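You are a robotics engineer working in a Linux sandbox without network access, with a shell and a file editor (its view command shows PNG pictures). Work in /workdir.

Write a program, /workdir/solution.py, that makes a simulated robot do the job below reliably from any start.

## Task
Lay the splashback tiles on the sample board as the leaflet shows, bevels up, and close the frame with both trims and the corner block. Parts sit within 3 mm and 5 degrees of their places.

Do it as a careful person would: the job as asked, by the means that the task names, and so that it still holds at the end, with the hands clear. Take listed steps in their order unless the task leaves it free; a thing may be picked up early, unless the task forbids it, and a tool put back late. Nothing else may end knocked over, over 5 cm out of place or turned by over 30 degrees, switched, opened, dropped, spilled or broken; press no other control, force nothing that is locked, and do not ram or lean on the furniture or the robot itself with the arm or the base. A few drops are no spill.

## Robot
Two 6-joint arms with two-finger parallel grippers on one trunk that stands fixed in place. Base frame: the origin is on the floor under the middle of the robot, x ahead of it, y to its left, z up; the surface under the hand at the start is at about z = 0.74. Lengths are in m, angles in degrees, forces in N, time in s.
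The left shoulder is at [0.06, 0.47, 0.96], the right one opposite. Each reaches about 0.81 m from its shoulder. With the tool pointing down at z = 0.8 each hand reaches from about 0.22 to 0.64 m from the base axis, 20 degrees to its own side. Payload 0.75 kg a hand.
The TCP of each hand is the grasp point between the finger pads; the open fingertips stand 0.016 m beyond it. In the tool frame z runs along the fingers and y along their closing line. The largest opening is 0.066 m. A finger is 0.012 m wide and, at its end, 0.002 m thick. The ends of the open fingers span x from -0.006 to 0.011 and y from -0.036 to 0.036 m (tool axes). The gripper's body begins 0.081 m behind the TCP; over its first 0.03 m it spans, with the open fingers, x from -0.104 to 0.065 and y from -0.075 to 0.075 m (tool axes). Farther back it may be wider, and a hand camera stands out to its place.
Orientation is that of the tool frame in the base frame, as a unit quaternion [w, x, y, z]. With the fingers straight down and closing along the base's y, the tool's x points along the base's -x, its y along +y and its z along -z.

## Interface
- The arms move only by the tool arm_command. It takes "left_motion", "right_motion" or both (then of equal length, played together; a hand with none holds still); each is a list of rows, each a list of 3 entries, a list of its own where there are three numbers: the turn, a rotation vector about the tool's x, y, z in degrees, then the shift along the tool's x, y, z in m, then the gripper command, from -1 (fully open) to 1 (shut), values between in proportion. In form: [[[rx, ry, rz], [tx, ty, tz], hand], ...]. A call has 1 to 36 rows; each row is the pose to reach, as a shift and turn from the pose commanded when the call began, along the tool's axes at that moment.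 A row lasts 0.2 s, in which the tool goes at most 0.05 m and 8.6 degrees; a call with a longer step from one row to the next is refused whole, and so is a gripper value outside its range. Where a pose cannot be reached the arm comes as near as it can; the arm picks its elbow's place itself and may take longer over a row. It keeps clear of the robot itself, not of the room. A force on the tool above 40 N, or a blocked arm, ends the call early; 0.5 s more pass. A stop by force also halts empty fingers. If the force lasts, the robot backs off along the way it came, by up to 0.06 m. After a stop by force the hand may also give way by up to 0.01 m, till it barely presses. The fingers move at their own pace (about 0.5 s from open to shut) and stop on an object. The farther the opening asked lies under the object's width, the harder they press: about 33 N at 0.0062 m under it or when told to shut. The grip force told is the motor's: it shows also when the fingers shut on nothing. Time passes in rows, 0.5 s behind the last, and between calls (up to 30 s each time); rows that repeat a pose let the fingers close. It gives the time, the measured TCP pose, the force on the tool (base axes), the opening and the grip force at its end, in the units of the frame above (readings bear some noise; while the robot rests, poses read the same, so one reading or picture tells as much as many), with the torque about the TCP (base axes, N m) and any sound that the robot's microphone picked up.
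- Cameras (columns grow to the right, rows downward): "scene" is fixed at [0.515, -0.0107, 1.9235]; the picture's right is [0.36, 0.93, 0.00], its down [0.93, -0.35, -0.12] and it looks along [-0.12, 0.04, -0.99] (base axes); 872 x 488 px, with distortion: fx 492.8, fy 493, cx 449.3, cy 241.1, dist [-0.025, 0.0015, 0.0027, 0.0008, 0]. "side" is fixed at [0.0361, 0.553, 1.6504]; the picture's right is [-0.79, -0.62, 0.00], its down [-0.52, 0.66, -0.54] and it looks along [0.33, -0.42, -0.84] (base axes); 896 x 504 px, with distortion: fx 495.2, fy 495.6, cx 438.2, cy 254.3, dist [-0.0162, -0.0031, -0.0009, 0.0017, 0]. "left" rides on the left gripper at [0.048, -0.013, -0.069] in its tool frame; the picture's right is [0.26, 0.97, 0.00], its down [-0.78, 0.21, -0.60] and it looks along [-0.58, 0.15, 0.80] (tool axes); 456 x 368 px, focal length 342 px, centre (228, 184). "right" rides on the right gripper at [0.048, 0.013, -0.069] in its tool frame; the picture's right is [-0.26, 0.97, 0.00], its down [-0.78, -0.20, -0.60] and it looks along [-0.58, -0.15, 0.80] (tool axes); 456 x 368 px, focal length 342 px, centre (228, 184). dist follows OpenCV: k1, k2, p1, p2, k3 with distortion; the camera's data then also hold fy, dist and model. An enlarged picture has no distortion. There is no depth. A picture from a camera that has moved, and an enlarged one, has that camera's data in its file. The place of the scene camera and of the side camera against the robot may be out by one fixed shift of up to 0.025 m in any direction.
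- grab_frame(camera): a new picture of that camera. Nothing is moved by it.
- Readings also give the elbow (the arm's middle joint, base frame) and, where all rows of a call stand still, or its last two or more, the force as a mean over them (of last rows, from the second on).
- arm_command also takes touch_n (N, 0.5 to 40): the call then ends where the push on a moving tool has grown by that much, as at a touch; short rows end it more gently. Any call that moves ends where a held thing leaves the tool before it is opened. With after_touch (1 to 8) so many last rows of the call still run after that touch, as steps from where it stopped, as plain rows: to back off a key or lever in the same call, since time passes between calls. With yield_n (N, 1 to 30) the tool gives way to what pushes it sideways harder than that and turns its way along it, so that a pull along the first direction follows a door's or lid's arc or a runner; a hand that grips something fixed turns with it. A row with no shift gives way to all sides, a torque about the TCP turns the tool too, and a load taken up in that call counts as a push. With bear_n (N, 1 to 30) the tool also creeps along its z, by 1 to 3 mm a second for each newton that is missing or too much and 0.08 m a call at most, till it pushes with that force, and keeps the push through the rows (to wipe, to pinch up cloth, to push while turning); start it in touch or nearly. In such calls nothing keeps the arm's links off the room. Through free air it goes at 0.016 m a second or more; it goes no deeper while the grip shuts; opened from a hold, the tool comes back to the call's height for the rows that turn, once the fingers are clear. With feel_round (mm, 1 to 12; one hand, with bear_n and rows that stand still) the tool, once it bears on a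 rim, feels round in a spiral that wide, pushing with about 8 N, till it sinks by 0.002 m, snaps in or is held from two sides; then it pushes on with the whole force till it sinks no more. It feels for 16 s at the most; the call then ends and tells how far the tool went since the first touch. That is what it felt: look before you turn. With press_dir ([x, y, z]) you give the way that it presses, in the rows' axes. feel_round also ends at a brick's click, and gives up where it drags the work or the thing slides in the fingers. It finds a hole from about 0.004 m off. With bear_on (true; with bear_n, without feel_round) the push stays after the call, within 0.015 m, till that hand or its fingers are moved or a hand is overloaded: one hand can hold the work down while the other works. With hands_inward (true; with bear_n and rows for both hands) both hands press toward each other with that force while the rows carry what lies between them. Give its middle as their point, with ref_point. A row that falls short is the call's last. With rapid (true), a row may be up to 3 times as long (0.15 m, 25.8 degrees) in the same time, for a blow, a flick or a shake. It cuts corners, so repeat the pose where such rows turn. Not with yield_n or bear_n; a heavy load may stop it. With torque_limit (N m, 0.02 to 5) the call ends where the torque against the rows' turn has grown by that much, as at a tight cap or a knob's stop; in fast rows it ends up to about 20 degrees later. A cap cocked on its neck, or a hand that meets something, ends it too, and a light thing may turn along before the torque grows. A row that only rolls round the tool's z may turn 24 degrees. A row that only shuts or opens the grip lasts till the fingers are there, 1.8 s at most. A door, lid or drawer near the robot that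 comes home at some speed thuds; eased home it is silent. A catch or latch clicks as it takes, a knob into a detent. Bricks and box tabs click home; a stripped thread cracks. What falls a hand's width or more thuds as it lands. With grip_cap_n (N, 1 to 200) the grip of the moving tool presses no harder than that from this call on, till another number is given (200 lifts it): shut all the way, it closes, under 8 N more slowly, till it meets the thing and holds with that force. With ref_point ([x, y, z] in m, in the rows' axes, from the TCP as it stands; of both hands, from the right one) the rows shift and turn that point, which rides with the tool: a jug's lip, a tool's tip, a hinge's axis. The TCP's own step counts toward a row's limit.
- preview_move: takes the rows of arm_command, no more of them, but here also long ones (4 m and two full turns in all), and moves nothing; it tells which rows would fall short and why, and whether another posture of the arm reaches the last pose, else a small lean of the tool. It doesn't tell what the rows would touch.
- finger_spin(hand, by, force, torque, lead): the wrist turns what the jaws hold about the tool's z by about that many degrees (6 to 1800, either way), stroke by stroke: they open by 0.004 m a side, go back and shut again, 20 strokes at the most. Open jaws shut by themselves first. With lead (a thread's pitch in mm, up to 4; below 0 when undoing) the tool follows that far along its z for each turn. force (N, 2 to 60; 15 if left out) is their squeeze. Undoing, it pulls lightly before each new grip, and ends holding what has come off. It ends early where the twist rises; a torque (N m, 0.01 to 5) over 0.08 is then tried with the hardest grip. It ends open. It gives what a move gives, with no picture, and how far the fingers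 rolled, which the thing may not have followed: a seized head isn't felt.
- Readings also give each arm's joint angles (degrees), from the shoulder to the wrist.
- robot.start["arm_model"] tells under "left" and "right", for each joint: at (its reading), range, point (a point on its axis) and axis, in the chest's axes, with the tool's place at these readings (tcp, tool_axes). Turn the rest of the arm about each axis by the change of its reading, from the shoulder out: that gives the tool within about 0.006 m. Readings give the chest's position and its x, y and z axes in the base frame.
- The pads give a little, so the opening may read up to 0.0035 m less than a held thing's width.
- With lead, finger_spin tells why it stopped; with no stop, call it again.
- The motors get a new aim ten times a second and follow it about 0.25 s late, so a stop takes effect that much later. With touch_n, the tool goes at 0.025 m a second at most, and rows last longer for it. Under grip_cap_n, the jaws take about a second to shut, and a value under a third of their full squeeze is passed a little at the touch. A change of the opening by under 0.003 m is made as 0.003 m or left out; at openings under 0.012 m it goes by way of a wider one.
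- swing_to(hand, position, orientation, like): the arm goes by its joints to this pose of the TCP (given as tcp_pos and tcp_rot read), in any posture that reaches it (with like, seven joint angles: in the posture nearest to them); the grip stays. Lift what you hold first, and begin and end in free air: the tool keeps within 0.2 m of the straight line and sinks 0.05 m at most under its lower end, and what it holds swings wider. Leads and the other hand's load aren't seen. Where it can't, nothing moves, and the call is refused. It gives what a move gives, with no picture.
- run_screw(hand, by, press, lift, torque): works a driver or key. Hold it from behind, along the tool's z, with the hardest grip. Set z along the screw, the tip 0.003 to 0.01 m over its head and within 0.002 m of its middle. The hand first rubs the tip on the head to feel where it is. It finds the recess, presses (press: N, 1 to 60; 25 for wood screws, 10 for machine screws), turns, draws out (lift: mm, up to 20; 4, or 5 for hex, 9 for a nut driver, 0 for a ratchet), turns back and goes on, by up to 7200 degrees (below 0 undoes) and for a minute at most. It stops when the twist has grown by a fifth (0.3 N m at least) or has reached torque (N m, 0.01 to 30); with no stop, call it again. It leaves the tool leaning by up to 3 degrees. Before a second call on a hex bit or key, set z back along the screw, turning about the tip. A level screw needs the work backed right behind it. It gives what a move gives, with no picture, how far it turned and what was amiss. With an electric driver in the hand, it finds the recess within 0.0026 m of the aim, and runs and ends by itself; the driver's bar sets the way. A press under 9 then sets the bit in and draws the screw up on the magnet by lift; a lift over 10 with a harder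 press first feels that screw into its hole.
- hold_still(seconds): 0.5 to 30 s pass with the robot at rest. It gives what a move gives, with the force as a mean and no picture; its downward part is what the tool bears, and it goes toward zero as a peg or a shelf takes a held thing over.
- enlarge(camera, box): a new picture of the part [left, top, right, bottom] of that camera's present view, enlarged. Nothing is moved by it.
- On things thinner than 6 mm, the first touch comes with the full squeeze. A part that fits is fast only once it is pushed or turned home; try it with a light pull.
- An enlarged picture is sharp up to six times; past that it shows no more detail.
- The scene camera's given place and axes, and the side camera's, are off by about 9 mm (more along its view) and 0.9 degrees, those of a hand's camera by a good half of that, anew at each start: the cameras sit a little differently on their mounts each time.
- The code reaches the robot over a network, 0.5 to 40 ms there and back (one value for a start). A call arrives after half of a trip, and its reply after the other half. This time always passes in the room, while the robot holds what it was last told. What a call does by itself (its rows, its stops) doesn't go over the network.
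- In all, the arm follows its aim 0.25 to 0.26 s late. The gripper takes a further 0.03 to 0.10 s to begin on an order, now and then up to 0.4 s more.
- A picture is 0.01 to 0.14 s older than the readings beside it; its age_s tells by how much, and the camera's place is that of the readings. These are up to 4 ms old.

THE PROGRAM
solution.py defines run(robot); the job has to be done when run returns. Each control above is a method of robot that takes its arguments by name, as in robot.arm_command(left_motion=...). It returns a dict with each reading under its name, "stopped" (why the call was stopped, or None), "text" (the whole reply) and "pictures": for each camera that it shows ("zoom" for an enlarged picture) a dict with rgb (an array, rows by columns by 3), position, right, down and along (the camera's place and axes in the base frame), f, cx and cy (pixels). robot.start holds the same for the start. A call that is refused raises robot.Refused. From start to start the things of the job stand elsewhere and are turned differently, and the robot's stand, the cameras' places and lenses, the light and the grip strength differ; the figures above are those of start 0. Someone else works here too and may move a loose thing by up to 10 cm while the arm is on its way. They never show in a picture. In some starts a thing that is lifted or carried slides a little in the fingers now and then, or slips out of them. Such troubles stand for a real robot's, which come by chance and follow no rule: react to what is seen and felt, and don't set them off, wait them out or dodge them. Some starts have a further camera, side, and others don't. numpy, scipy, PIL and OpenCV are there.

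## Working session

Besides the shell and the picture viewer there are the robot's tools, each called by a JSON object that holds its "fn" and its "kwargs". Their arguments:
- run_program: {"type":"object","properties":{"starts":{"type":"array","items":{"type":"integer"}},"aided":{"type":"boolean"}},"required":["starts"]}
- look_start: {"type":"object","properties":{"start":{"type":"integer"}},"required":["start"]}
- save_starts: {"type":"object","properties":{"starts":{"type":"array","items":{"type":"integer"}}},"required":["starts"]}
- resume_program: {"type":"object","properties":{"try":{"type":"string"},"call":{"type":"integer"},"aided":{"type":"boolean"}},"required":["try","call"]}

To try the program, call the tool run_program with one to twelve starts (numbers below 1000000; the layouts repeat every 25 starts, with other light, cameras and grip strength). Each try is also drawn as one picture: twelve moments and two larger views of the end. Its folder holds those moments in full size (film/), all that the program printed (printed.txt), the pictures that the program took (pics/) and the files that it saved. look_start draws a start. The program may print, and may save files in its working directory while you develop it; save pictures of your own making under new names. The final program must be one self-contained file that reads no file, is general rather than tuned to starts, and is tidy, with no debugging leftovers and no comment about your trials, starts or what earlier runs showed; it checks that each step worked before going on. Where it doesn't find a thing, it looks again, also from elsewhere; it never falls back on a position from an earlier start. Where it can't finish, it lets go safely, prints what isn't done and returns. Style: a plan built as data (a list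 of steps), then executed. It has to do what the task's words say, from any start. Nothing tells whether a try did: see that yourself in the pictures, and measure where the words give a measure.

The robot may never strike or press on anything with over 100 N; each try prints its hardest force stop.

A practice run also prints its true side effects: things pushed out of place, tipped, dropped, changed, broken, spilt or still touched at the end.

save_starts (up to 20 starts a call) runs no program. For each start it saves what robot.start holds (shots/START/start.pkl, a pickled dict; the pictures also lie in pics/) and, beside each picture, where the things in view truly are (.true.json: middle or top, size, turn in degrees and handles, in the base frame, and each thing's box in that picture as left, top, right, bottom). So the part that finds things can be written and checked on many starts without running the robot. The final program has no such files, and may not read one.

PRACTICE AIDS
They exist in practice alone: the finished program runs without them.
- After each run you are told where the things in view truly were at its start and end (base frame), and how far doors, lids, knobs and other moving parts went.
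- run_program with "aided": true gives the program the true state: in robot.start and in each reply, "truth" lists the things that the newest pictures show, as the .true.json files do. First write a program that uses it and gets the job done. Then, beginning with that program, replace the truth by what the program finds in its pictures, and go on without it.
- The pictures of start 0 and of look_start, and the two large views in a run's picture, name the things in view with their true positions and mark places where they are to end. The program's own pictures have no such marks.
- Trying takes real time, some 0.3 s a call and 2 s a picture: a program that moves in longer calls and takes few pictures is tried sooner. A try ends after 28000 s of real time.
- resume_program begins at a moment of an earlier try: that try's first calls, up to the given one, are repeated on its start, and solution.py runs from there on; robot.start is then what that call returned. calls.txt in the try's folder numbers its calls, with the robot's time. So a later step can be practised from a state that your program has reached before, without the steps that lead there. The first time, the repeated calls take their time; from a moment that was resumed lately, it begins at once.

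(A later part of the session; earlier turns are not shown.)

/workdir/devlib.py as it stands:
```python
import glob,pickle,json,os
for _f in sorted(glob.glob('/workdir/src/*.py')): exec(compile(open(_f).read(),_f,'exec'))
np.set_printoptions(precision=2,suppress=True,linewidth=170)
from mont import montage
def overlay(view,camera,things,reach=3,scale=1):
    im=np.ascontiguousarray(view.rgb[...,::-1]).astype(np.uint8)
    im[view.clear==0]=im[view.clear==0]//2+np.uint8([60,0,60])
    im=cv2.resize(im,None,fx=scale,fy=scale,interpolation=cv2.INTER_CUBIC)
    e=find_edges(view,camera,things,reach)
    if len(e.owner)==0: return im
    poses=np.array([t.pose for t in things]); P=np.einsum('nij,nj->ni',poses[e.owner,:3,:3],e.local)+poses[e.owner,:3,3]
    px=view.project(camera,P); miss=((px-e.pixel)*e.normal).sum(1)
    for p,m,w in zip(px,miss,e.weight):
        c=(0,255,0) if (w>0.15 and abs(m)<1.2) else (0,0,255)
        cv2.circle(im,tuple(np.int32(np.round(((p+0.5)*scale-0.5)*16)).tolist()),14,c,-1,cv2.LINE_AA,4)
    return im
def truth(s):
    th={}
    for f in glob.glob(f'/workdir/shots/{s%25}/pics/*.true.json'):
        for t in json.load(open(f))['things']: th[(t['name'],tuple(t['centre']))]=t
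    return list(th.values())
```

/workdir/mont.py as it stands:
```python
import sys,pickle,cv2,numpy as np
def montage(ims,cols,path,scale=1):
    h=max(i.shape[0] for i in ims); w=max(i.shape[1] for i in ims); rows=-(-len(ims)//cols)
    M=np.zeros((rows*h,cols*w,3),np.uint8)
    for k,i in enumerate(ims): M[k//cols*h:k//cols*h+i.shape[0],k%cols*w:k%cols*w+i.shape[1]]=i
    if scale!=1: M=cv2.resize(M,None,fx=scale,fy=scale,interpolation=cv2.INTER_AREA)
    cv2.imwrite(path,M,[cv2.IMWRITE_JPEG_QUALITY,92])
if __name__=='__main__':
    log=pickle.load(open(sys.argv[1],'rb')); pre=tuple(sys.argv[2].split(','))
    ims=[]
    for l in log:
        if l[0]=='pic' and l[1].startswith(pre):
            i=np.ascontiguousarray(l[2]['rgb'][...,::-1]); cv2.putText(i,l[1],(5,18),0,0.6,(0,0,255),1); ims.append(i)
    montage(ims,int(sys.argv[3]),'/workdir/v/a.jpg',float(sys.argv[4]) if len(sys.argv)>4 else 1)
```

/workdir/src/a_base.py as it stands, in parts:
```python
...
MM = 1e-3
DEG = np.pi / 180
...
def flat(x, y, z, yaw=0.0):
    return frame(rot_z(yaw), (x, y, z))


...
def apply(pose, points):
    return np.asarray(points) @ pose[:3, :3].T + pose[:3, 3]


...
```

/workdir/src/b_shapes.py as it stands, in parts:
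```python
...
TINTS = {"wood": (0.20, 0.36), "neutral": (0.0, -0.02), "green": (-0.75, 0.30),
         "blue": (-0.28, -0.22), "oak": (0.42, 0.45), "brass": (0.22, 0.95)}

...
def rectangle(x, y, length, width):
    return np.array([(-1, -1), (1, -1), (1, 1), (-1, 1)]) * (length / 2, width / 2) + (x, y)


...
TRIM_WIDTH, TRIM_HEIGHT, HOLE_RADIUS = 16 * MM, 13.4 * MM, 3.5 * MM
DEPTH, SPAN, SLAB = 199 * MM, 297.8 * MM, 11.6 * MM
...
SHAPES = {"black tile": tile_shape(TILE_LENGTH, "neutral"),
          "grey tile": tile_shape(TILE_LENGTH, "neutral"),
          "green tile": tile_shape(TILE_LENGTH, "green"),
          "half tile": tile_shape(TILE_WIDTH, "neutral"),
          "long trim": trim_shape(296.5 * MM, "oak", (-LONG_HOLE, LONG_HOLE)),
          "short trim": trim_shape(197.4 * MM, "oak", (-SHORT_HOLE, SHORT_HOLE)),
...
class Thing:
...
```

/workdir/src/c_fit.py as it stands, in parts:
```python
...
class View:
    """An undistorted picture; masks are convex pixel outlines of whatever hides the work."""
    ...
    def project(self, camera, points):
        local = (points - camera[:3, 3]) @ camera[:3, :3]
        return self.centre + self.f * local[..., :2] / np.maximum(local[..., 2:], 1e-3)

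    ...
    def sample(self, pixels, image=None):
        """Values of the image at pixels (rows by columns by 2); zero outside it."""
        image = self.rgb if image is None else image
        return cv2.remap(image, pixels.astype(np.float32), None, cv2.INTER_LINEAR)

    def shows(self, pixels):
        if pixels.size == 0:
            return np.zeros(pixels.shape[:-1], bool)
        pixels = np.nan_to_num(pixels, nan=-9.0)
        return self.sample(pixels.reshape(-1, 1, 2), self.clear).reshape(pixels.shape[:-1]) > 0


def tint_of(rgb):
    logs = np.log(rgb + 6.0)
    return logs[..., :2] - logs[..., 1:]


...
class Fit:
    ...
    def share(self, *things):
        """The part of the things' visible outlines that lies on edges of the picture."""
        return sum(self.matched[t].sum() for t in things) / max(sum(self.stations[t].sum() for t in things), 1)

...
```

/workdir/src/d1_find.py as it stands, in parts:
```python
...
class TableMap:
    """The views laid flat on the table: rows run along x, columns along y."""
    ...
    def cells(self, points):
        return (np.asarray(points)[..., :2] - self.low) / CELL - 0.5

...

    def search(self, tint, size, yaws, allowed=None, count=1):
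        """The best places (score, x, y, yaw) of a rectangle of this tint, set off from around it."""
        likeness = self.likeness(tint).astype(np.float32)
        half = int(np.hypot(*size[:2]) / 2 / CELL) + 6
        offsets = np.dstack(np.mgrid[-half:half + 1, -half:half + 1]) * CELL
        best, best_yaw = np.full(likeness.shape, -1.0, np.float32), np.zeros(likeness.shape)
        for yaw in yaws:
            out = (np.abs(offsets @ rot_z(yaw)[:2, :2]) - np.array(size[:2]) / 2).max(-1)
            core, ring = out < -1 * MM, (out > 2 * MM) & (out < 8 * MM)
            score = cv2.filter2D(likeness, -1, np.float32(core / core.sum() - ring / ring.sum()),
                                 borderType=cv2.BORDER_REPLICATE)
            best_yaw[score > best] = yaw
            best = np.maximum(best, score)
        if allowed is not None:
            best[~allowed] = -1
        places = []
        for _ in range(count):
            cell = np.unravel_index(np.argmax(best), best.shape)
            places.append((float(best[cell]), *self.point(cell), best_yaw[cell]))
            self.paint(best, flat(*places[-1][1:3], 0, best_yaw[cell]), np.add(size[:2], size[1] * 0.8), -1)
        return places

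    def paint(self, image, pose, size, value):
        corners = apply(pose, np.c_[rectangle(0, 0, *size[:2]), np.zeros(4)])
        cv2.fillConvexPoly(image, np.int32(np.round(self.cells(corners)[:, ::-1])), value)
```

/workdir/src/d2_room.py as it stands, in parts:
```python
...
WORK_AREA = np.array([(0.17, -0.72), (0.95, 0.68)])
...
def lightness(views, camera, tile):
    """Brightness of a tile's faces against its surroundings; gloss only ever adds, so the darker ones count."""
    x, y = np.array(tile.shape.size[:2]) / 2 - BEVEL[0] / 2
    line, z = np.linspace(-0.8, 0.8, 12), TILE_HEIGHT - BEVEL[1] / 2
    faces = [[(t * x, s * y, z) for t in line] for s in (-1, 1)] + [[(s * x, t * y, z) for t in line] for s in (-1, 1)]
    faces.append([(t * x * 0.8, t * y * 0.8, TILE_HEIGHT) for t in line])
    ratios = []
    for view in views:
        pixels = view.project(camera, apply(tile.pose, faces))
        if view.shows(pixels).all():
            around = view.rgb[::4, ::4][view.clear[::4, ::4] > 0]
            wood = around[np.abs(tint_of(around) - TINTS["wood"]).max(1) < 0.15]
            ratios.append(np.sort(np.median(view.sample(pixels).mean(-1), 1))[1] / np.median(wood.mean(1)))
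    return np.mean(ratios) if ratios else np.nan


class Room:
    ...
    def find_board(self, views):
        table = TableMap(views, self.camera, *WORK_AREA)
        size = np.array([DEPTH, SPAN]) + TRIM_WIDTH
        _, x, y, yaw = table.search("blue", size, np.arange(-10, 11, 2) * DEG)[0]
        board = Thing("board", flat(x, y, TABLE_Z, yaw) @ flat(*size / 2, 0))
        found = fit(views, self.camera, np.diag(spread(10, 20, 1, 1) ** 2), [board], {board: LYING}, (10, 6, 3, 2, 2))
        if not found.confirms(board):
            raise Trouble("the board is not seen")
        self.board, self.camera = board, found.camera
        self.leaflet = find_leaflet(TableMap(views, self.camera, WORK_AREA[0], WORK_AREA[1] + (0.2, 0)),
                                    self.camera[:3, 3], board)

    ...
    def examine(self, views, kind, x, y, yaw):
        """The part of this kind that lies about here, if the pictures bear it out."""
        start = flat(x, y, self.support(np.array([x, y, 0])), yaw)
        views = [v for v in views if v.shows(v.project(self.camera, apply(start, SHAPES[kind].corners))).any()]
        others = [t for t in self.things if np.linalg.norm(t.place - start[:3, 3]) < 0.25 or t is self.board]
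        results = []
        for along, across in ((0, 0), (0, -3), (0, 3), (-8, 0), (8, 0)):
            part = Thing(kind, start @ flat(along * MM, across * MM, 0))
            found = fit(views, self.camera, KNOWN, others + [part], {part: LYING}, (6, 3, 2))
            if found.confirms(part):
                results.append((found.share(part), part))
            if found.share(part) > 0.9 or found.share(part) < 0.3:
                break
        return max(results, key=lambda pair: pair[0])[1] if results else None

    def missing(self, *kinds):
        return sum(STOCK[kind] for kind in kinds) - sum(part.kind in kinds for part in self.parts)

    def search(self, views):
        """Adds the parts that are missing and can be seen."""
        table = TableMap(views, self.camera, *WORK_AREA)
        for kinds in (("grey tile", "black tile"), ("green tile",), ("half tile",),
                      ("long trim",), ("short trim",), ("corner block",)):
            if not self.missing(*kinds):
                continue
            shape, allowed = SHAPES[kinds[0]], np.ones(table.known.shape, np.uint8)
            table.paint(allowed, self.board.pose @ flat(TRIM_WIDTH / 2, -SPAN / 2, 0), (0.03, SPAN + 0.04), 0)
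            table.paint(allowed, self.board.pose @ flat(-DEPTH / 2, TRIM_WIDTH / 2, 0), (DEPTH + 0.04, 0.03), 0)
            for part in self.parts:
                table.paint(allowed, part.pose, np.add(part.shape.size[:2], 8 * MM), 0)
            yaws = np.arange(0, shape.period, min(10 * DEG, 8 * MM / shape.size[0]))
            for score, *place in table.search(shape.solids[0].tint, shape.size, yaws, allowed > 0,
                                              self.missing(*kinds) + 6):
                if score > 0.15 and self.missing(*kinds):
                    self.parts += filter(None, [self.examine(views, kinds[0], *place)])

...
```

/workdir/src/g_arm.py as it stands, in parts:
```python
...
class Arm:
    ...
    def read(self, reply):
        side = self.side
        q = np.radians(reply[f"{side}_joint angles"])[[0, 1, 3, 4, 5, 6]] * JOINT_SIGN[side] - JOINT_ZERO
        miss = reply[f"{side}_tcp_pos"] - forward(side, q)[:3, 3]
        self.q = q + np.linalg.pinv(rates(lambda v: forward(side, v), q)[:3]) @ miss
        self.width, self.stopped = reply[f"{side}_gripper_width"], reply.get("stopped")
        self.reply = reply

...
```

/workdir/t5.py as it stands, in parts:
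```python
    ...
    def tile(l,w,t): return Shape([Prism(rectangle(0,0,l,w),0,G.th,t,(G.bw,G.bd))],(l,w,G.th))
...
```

View /workdir/v/a.jpg

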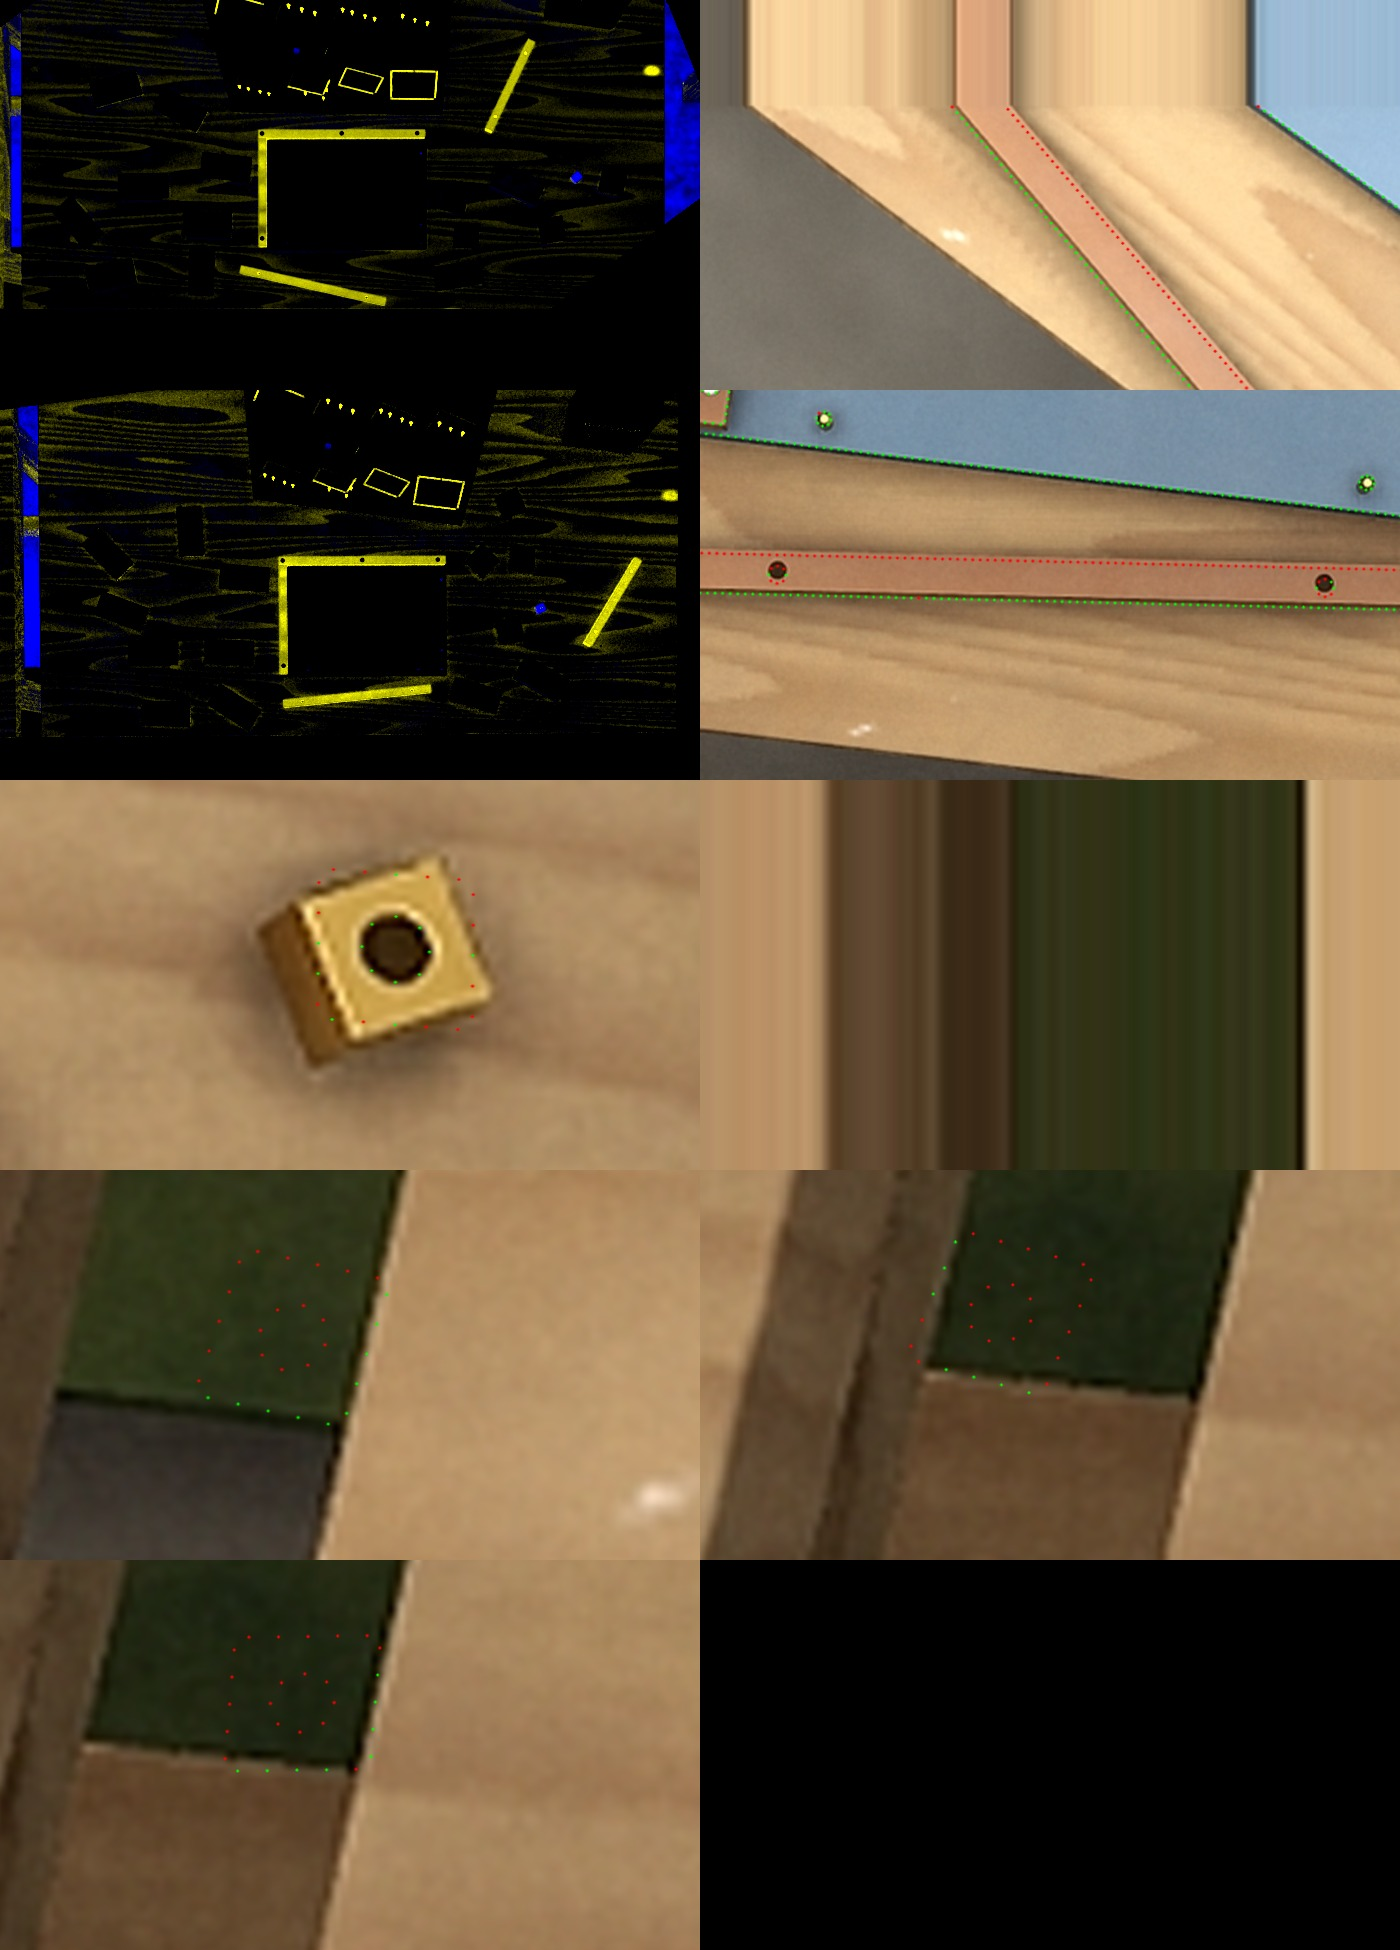

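```bash
cd /workdir && cat > t21.py <<'EOF'
from devlib import *
class Fake:
    def __init__(s,n): s.start=pickle.load(open(f'shots/{n}/start.pkl','rb'))
for s in range(12):
    P=pickle.load(open(f'runs/011_start{s}/zooms.pkl','rb')); V=[View(p) for p in P]
    m=TableMap(V,V[0].given,*WORK_AREA); out=[]
    for kind,n in(('long trim',4),('corner block',1)):
        sh=SHAPES[kind]
        for sc,x,y,yaw in m.search(sh.solids[0].tint,sh.size,np.arange(0,sh.period,min(10*DEG,8*MM/sh.size[0])),None,n):
            a=np.zeros(m.known.shape,np.uint8); m.paint(a,flat(x,y,0,yaw),(sh.size[0]*0.6,0.008),1)
            out.append(np.median(m.tint[a>0],0)-TINTS['wood'])
    print(s,*out)
EOF
python3 t21.py
```

```text
0 [ 0.11 -0.03] [0.12 0.04] [0.12 0.02] [0.13 0.05] [-0.01  0.36]
1 [0.15 0.01] [0.14 0.08] [0.14 0.06] [0.12 0.03] [-0.02  0.35]
2 [ 0.14 -0.01] [0.15 0.07] [0.15 0.05] [0.13 0.05] [-0.02  0.32]
3 [0.11 0.  ] [0.13 0.08] [0.12 0.05] [0.12 0.05] [-0.01  0.35]
4 [ 0.13 -0.02] [0.11 0.03] [0.11 0.01] [0.13 0.06] [0.01 0.39]
5 [ 0.12 -0.01] [0.13 0.07] [0.14 0.06] [0.12 0.05] [-0.01  0.34]
6 [ 0.09 -0.04] [0.12 0.08] [0.12 0.05] [0.12 0.06] [-0.02  0.32]
7 [ 0.13 -0.02] [0.14 0.07] [0.14 0.05] [0.14 0.06] [0.   0.39]
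8 [ 0.12 -0.02] [0.14 0.07] [0.13 0.04] [0.13 0.05] [-0.02  0.32]
9 [0.13 0.06] [ 0.1  -0.04] [0.11 0.03] [0.14 0.04] [-0.12  0.27]
10 [ 0.13 -0.01] [0.13 0.07] [0.13 0.05] [0.13 0.05] [-0.02  0.31]
11 [0.12 0.04] [ 0.1  -0.05] [0.12 0.02] [0.13 0.05] [-0.    0.32]
```

```bash
cd /workdir && python3 - <<'EOF'
p='src/b_shapes.py'; s=open(p).read()
s=s.replace('"oak": (0.42, 0.45), "brass": (0.22, 0.95)','"oak": (0.34, 0.37), "brass": (0.20, 0.75)')
open(p,'w').write(s)
p='src/d2_room.py'; s=open(p).read()
s=s.replace('''        for along, across in ((0, 0), (0, -3), (0, 3), (-8, 0), (8, 0)):
            part = Thing(kind, start @ flat(along * MM, across * MM, 0))
''','''        swing = min(25 * DEG, 8 * MM / SHAPES[kind].size[0])
        for along, across, turned in ((0, 0, 0), (0, 0, 1), (0, 0, -1), (0, -3, 0), (0, 3, 0), (-8, 0, 0), (8, 0, 0)):
            part = Thing(kind, start @ flat(along * MM, across * MM, 0, turned * swing))
''')
s=s.replace('''            if found.share(part) > 0.9 or found.share(part) < 0.3:''','''            if found.share(part) > 0.9 or found.share(part) < 0.25:''')
s=s.replace('''        table = TableMap(views, self.camera, *WORK_AREA)
        for kinds in''','''        table = TableMap(views, self.camera, *WORK_AREA)
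        for solid in self.board.shape.solids[1:3]:
            table.blank(self.board.pose, solid)
        for kinds in''')
s=s.replace('''            shape, allowed = SHAPES[kinds[0]], np.ones(table.known.shape, np.uint8)
            table.paint(allowed, self.board.pose @ flat(TRIM_WIDTH / 2, -SPAN / 2, 0), (0.03, SPAN + 0.04), 0)
            table.paint(allowed, self.board.pose @ flat(-DEPTH / 2, TRIM_WIDTH / 2, 0), (DEPTH + 0.04, 0.03), 0)
            for part in self.parts:
                table.paint(allowed, part.pose, np.add(part.shape.size[:2], 8 * MM), 0)
            yaws = np.arange(0, shape.period, min(10 * DEG, 8 * MM / shape.size[0]))
            for score, *place in table.search(shape.solids[0].tint, shape.size, yaws, allowed > 0,
                                              self.missing(*kinds) + 6):
                if score > 0.15 and self.missing(*kinds):
''','''            for part in self.parts:
                table.blank(part.pose, part.shape.solids[0])
            shape = SHAPES[kinds[0]]
            yaws = np.arange(0, shape.period, min(10 * DEG, 8 * MM / shape.size[0]))
            for score, *place in table.search(shape.solids[0].tint, shape.size, yaws, self.missing(*kinds) + 8):
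                if score > 0.3 and self.missing(*kinds):
''')
s=s.replace('''    ratios = []
    for view in views:
        pixels = view.project(camera, apply(tile.pose, faces))
        if view.shows(pixels).all():
            around = view.rgb[::4, ::4][view.clear[::4, ::4] > 0]
            wood = around[np.abs(tint_of(around) - TINTS["wood"]).max(1) < 0.15]
            ratios.append(np.sort(np.median(view.sample(pixels).mean(-1), 1))[1] / np.median(wood.mean(1)))
    return np.mean(ratios) if ratios else np.nan
''','''    view = max(views, key=lambda v: v.shows(v.project(camera, apply(tile.pose, faces))).sum())
    pixels = view.project(camera, apply(tile.pose, faces))
    shades = sorted(np.median(face[shown]) for face, shown in zip(view.sample(pixels).mean(-1), view.shows(pixels))
                    if shown.any())
    around = view.rgb[::4, ::4].reshape(-1, 3)
    wood = around[np.abs(tint_of(around) - TINTS["wood"]).max(1) < 0.15]
    return shades[len(shades) // 4] / np.median(wood.mean(1))
''')
open(p,'w').write(s)
p='src/d1_find.py'; s=open(p).read()
s=s.replace("def search(self, tint, size, yaws, allowed=None, count=1):","def search(self, tint, size, yaws, count=1):")
s=s.replace('''        if allowed is not None:
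            best[~allowed] = -1
''','')
s=s.replace('''            self.paint(best, flat(*places[-1][1:3], 0, best_yaw[cell]), np.add(size[:2], size[1] * 0.8), -1)
''','''            outline = rectangle(0, 0, *np.add(size[:2], size[1] * 0.8))
            self.paint(best, flat(*places[-1][1:3], 0, best_yaw[cell]), outline, -1)
''')
s=s[:s.index("    def paint")]+'''    def paint(self, image, pose, outline, value):
        corners = apply(pose, np.c_[outline, np.zeros(len(outline))])
        cv2.fillConvexPoly(image, np.int32(np.round(self.cells(corners)[:, ::-1])), value)

    def blank(self, pose, solid):
        """Paints a solid that is accounted for as bare wood."""
        middle = solid.corners.mean(0)
        self.paint(self.tint, pose, solid.corners + np.sign(solid.corners - middle) * 2 * MM, TINTS["wood"])
'''
open(p,'w').write(s)
EOF
python3 t19.py
```

```text
0 17 t 8.5 minshare 0.92 blk [np.float64(1.0)] scale 0.9996 res 0.7 [0.49, 0.53, 0.56, 0.61, 0.65] [1.18, 1.19, 1.23, 1.28]
1 17 t 8.8 minshare 0.92 blk [np.float64(0.92)] scale 1.0005 res 0.6 [0.39, 0.4, 0.56, 0.6, 0.61] [1.14, 1.17, 1.17, 1.19]
2 17 t 9.1 minshare 0.95 blk [np.float64(0.98)] scale 1.0016 res 0.8 [0.33, 0.39, 0.42, 0.56, 0.59] [1.14, 1.15, 1.19, 1.19]
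3 17 t 8.6 minshare 0.97 blk [np.float64(1.0)] scale 1.0003 res 0.6 [0.37, 0.39, 0.41, 0.48, 0.58] [1.19, 1.21, 1.22, 1.25]
4 17 t 7.5 minshare 0.79 blk [np.float64(1.0)] scale 0.9985 res 0.6 [0.33, 0.34, 0.4, 0.46, 0.53] [1.11, 1.23, 1.26, 1.28]
5 17 t 6.9 minshare 0.94 blk [np.float64(0.98)] scale 1.0003 res 0.6 [0.41, 0.43, 0.58, 0.59, 0.6] [1.21, 1.22, 1.22, 1.22]
6 17 t 7.5 minshare 0.96 blk [np.float64(1.0)] scale 1.0007 res 0.6 [0.42, 0.44, 0.44, 0.55, 0.57] [1.09, 1.13, 1.22, 1.22]
7 17 t 8.6 minshare 0.97 blk [np.float64(1.0)] scale 1.0000 res 0.7 [0.37, 0.37, 0.4, 0.52, 0.59] [1.13, 1.18, 1.2, 1.23]
8 17 t 8.6 minshare 0.96 blk [np.float64(0.97)] scale 0.9996 res 0.6 [0.38, 0.56, 0.57, 0.57, 0.58] [1.12, 1.2, 1.2, 1.22]
9 17 t 8.0 minshare 0.92 blk [np.float64(0.96)] scale 1.0004 res 0.5 [0.36, 0.45, 0.52, 0.59, 0.6] [1.15, 1.18, 1.19, 1.23]
10 17 t 6.9 minshare 0.97 blk [np.float64(1.0)] scale 1.0003 res 0.5 [0.36, 0.4, 0.43, 0.5, 0.59] [1.17, 1.18, 1.19, 1.23]
11 17 t 8.4 minshare 0.96 blk [np.float64(0.98)] scale 0.9994 res 0.8 [0.38, 0.41, 0.51, 0.53, 0.56] [1.15, 1.15, 1.19, 1.23]
12 17 t 7.5 minshare 0.84 blk [np.float64(0.96)] scale 0.9997 res 1.0 [0.32, 0.32, 0.33, 0.35, 0.37] [1.1, 1.11, 1.13, 1.21]
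22 17 t 7.0 minshare 0.88 blk [np.float64(1.0)] scale 1.0000 res 0.9 [0.34, 0.4, 0.52, 0.55, 0.57] [1.08, 1.1, 1.11, 1.18]
```

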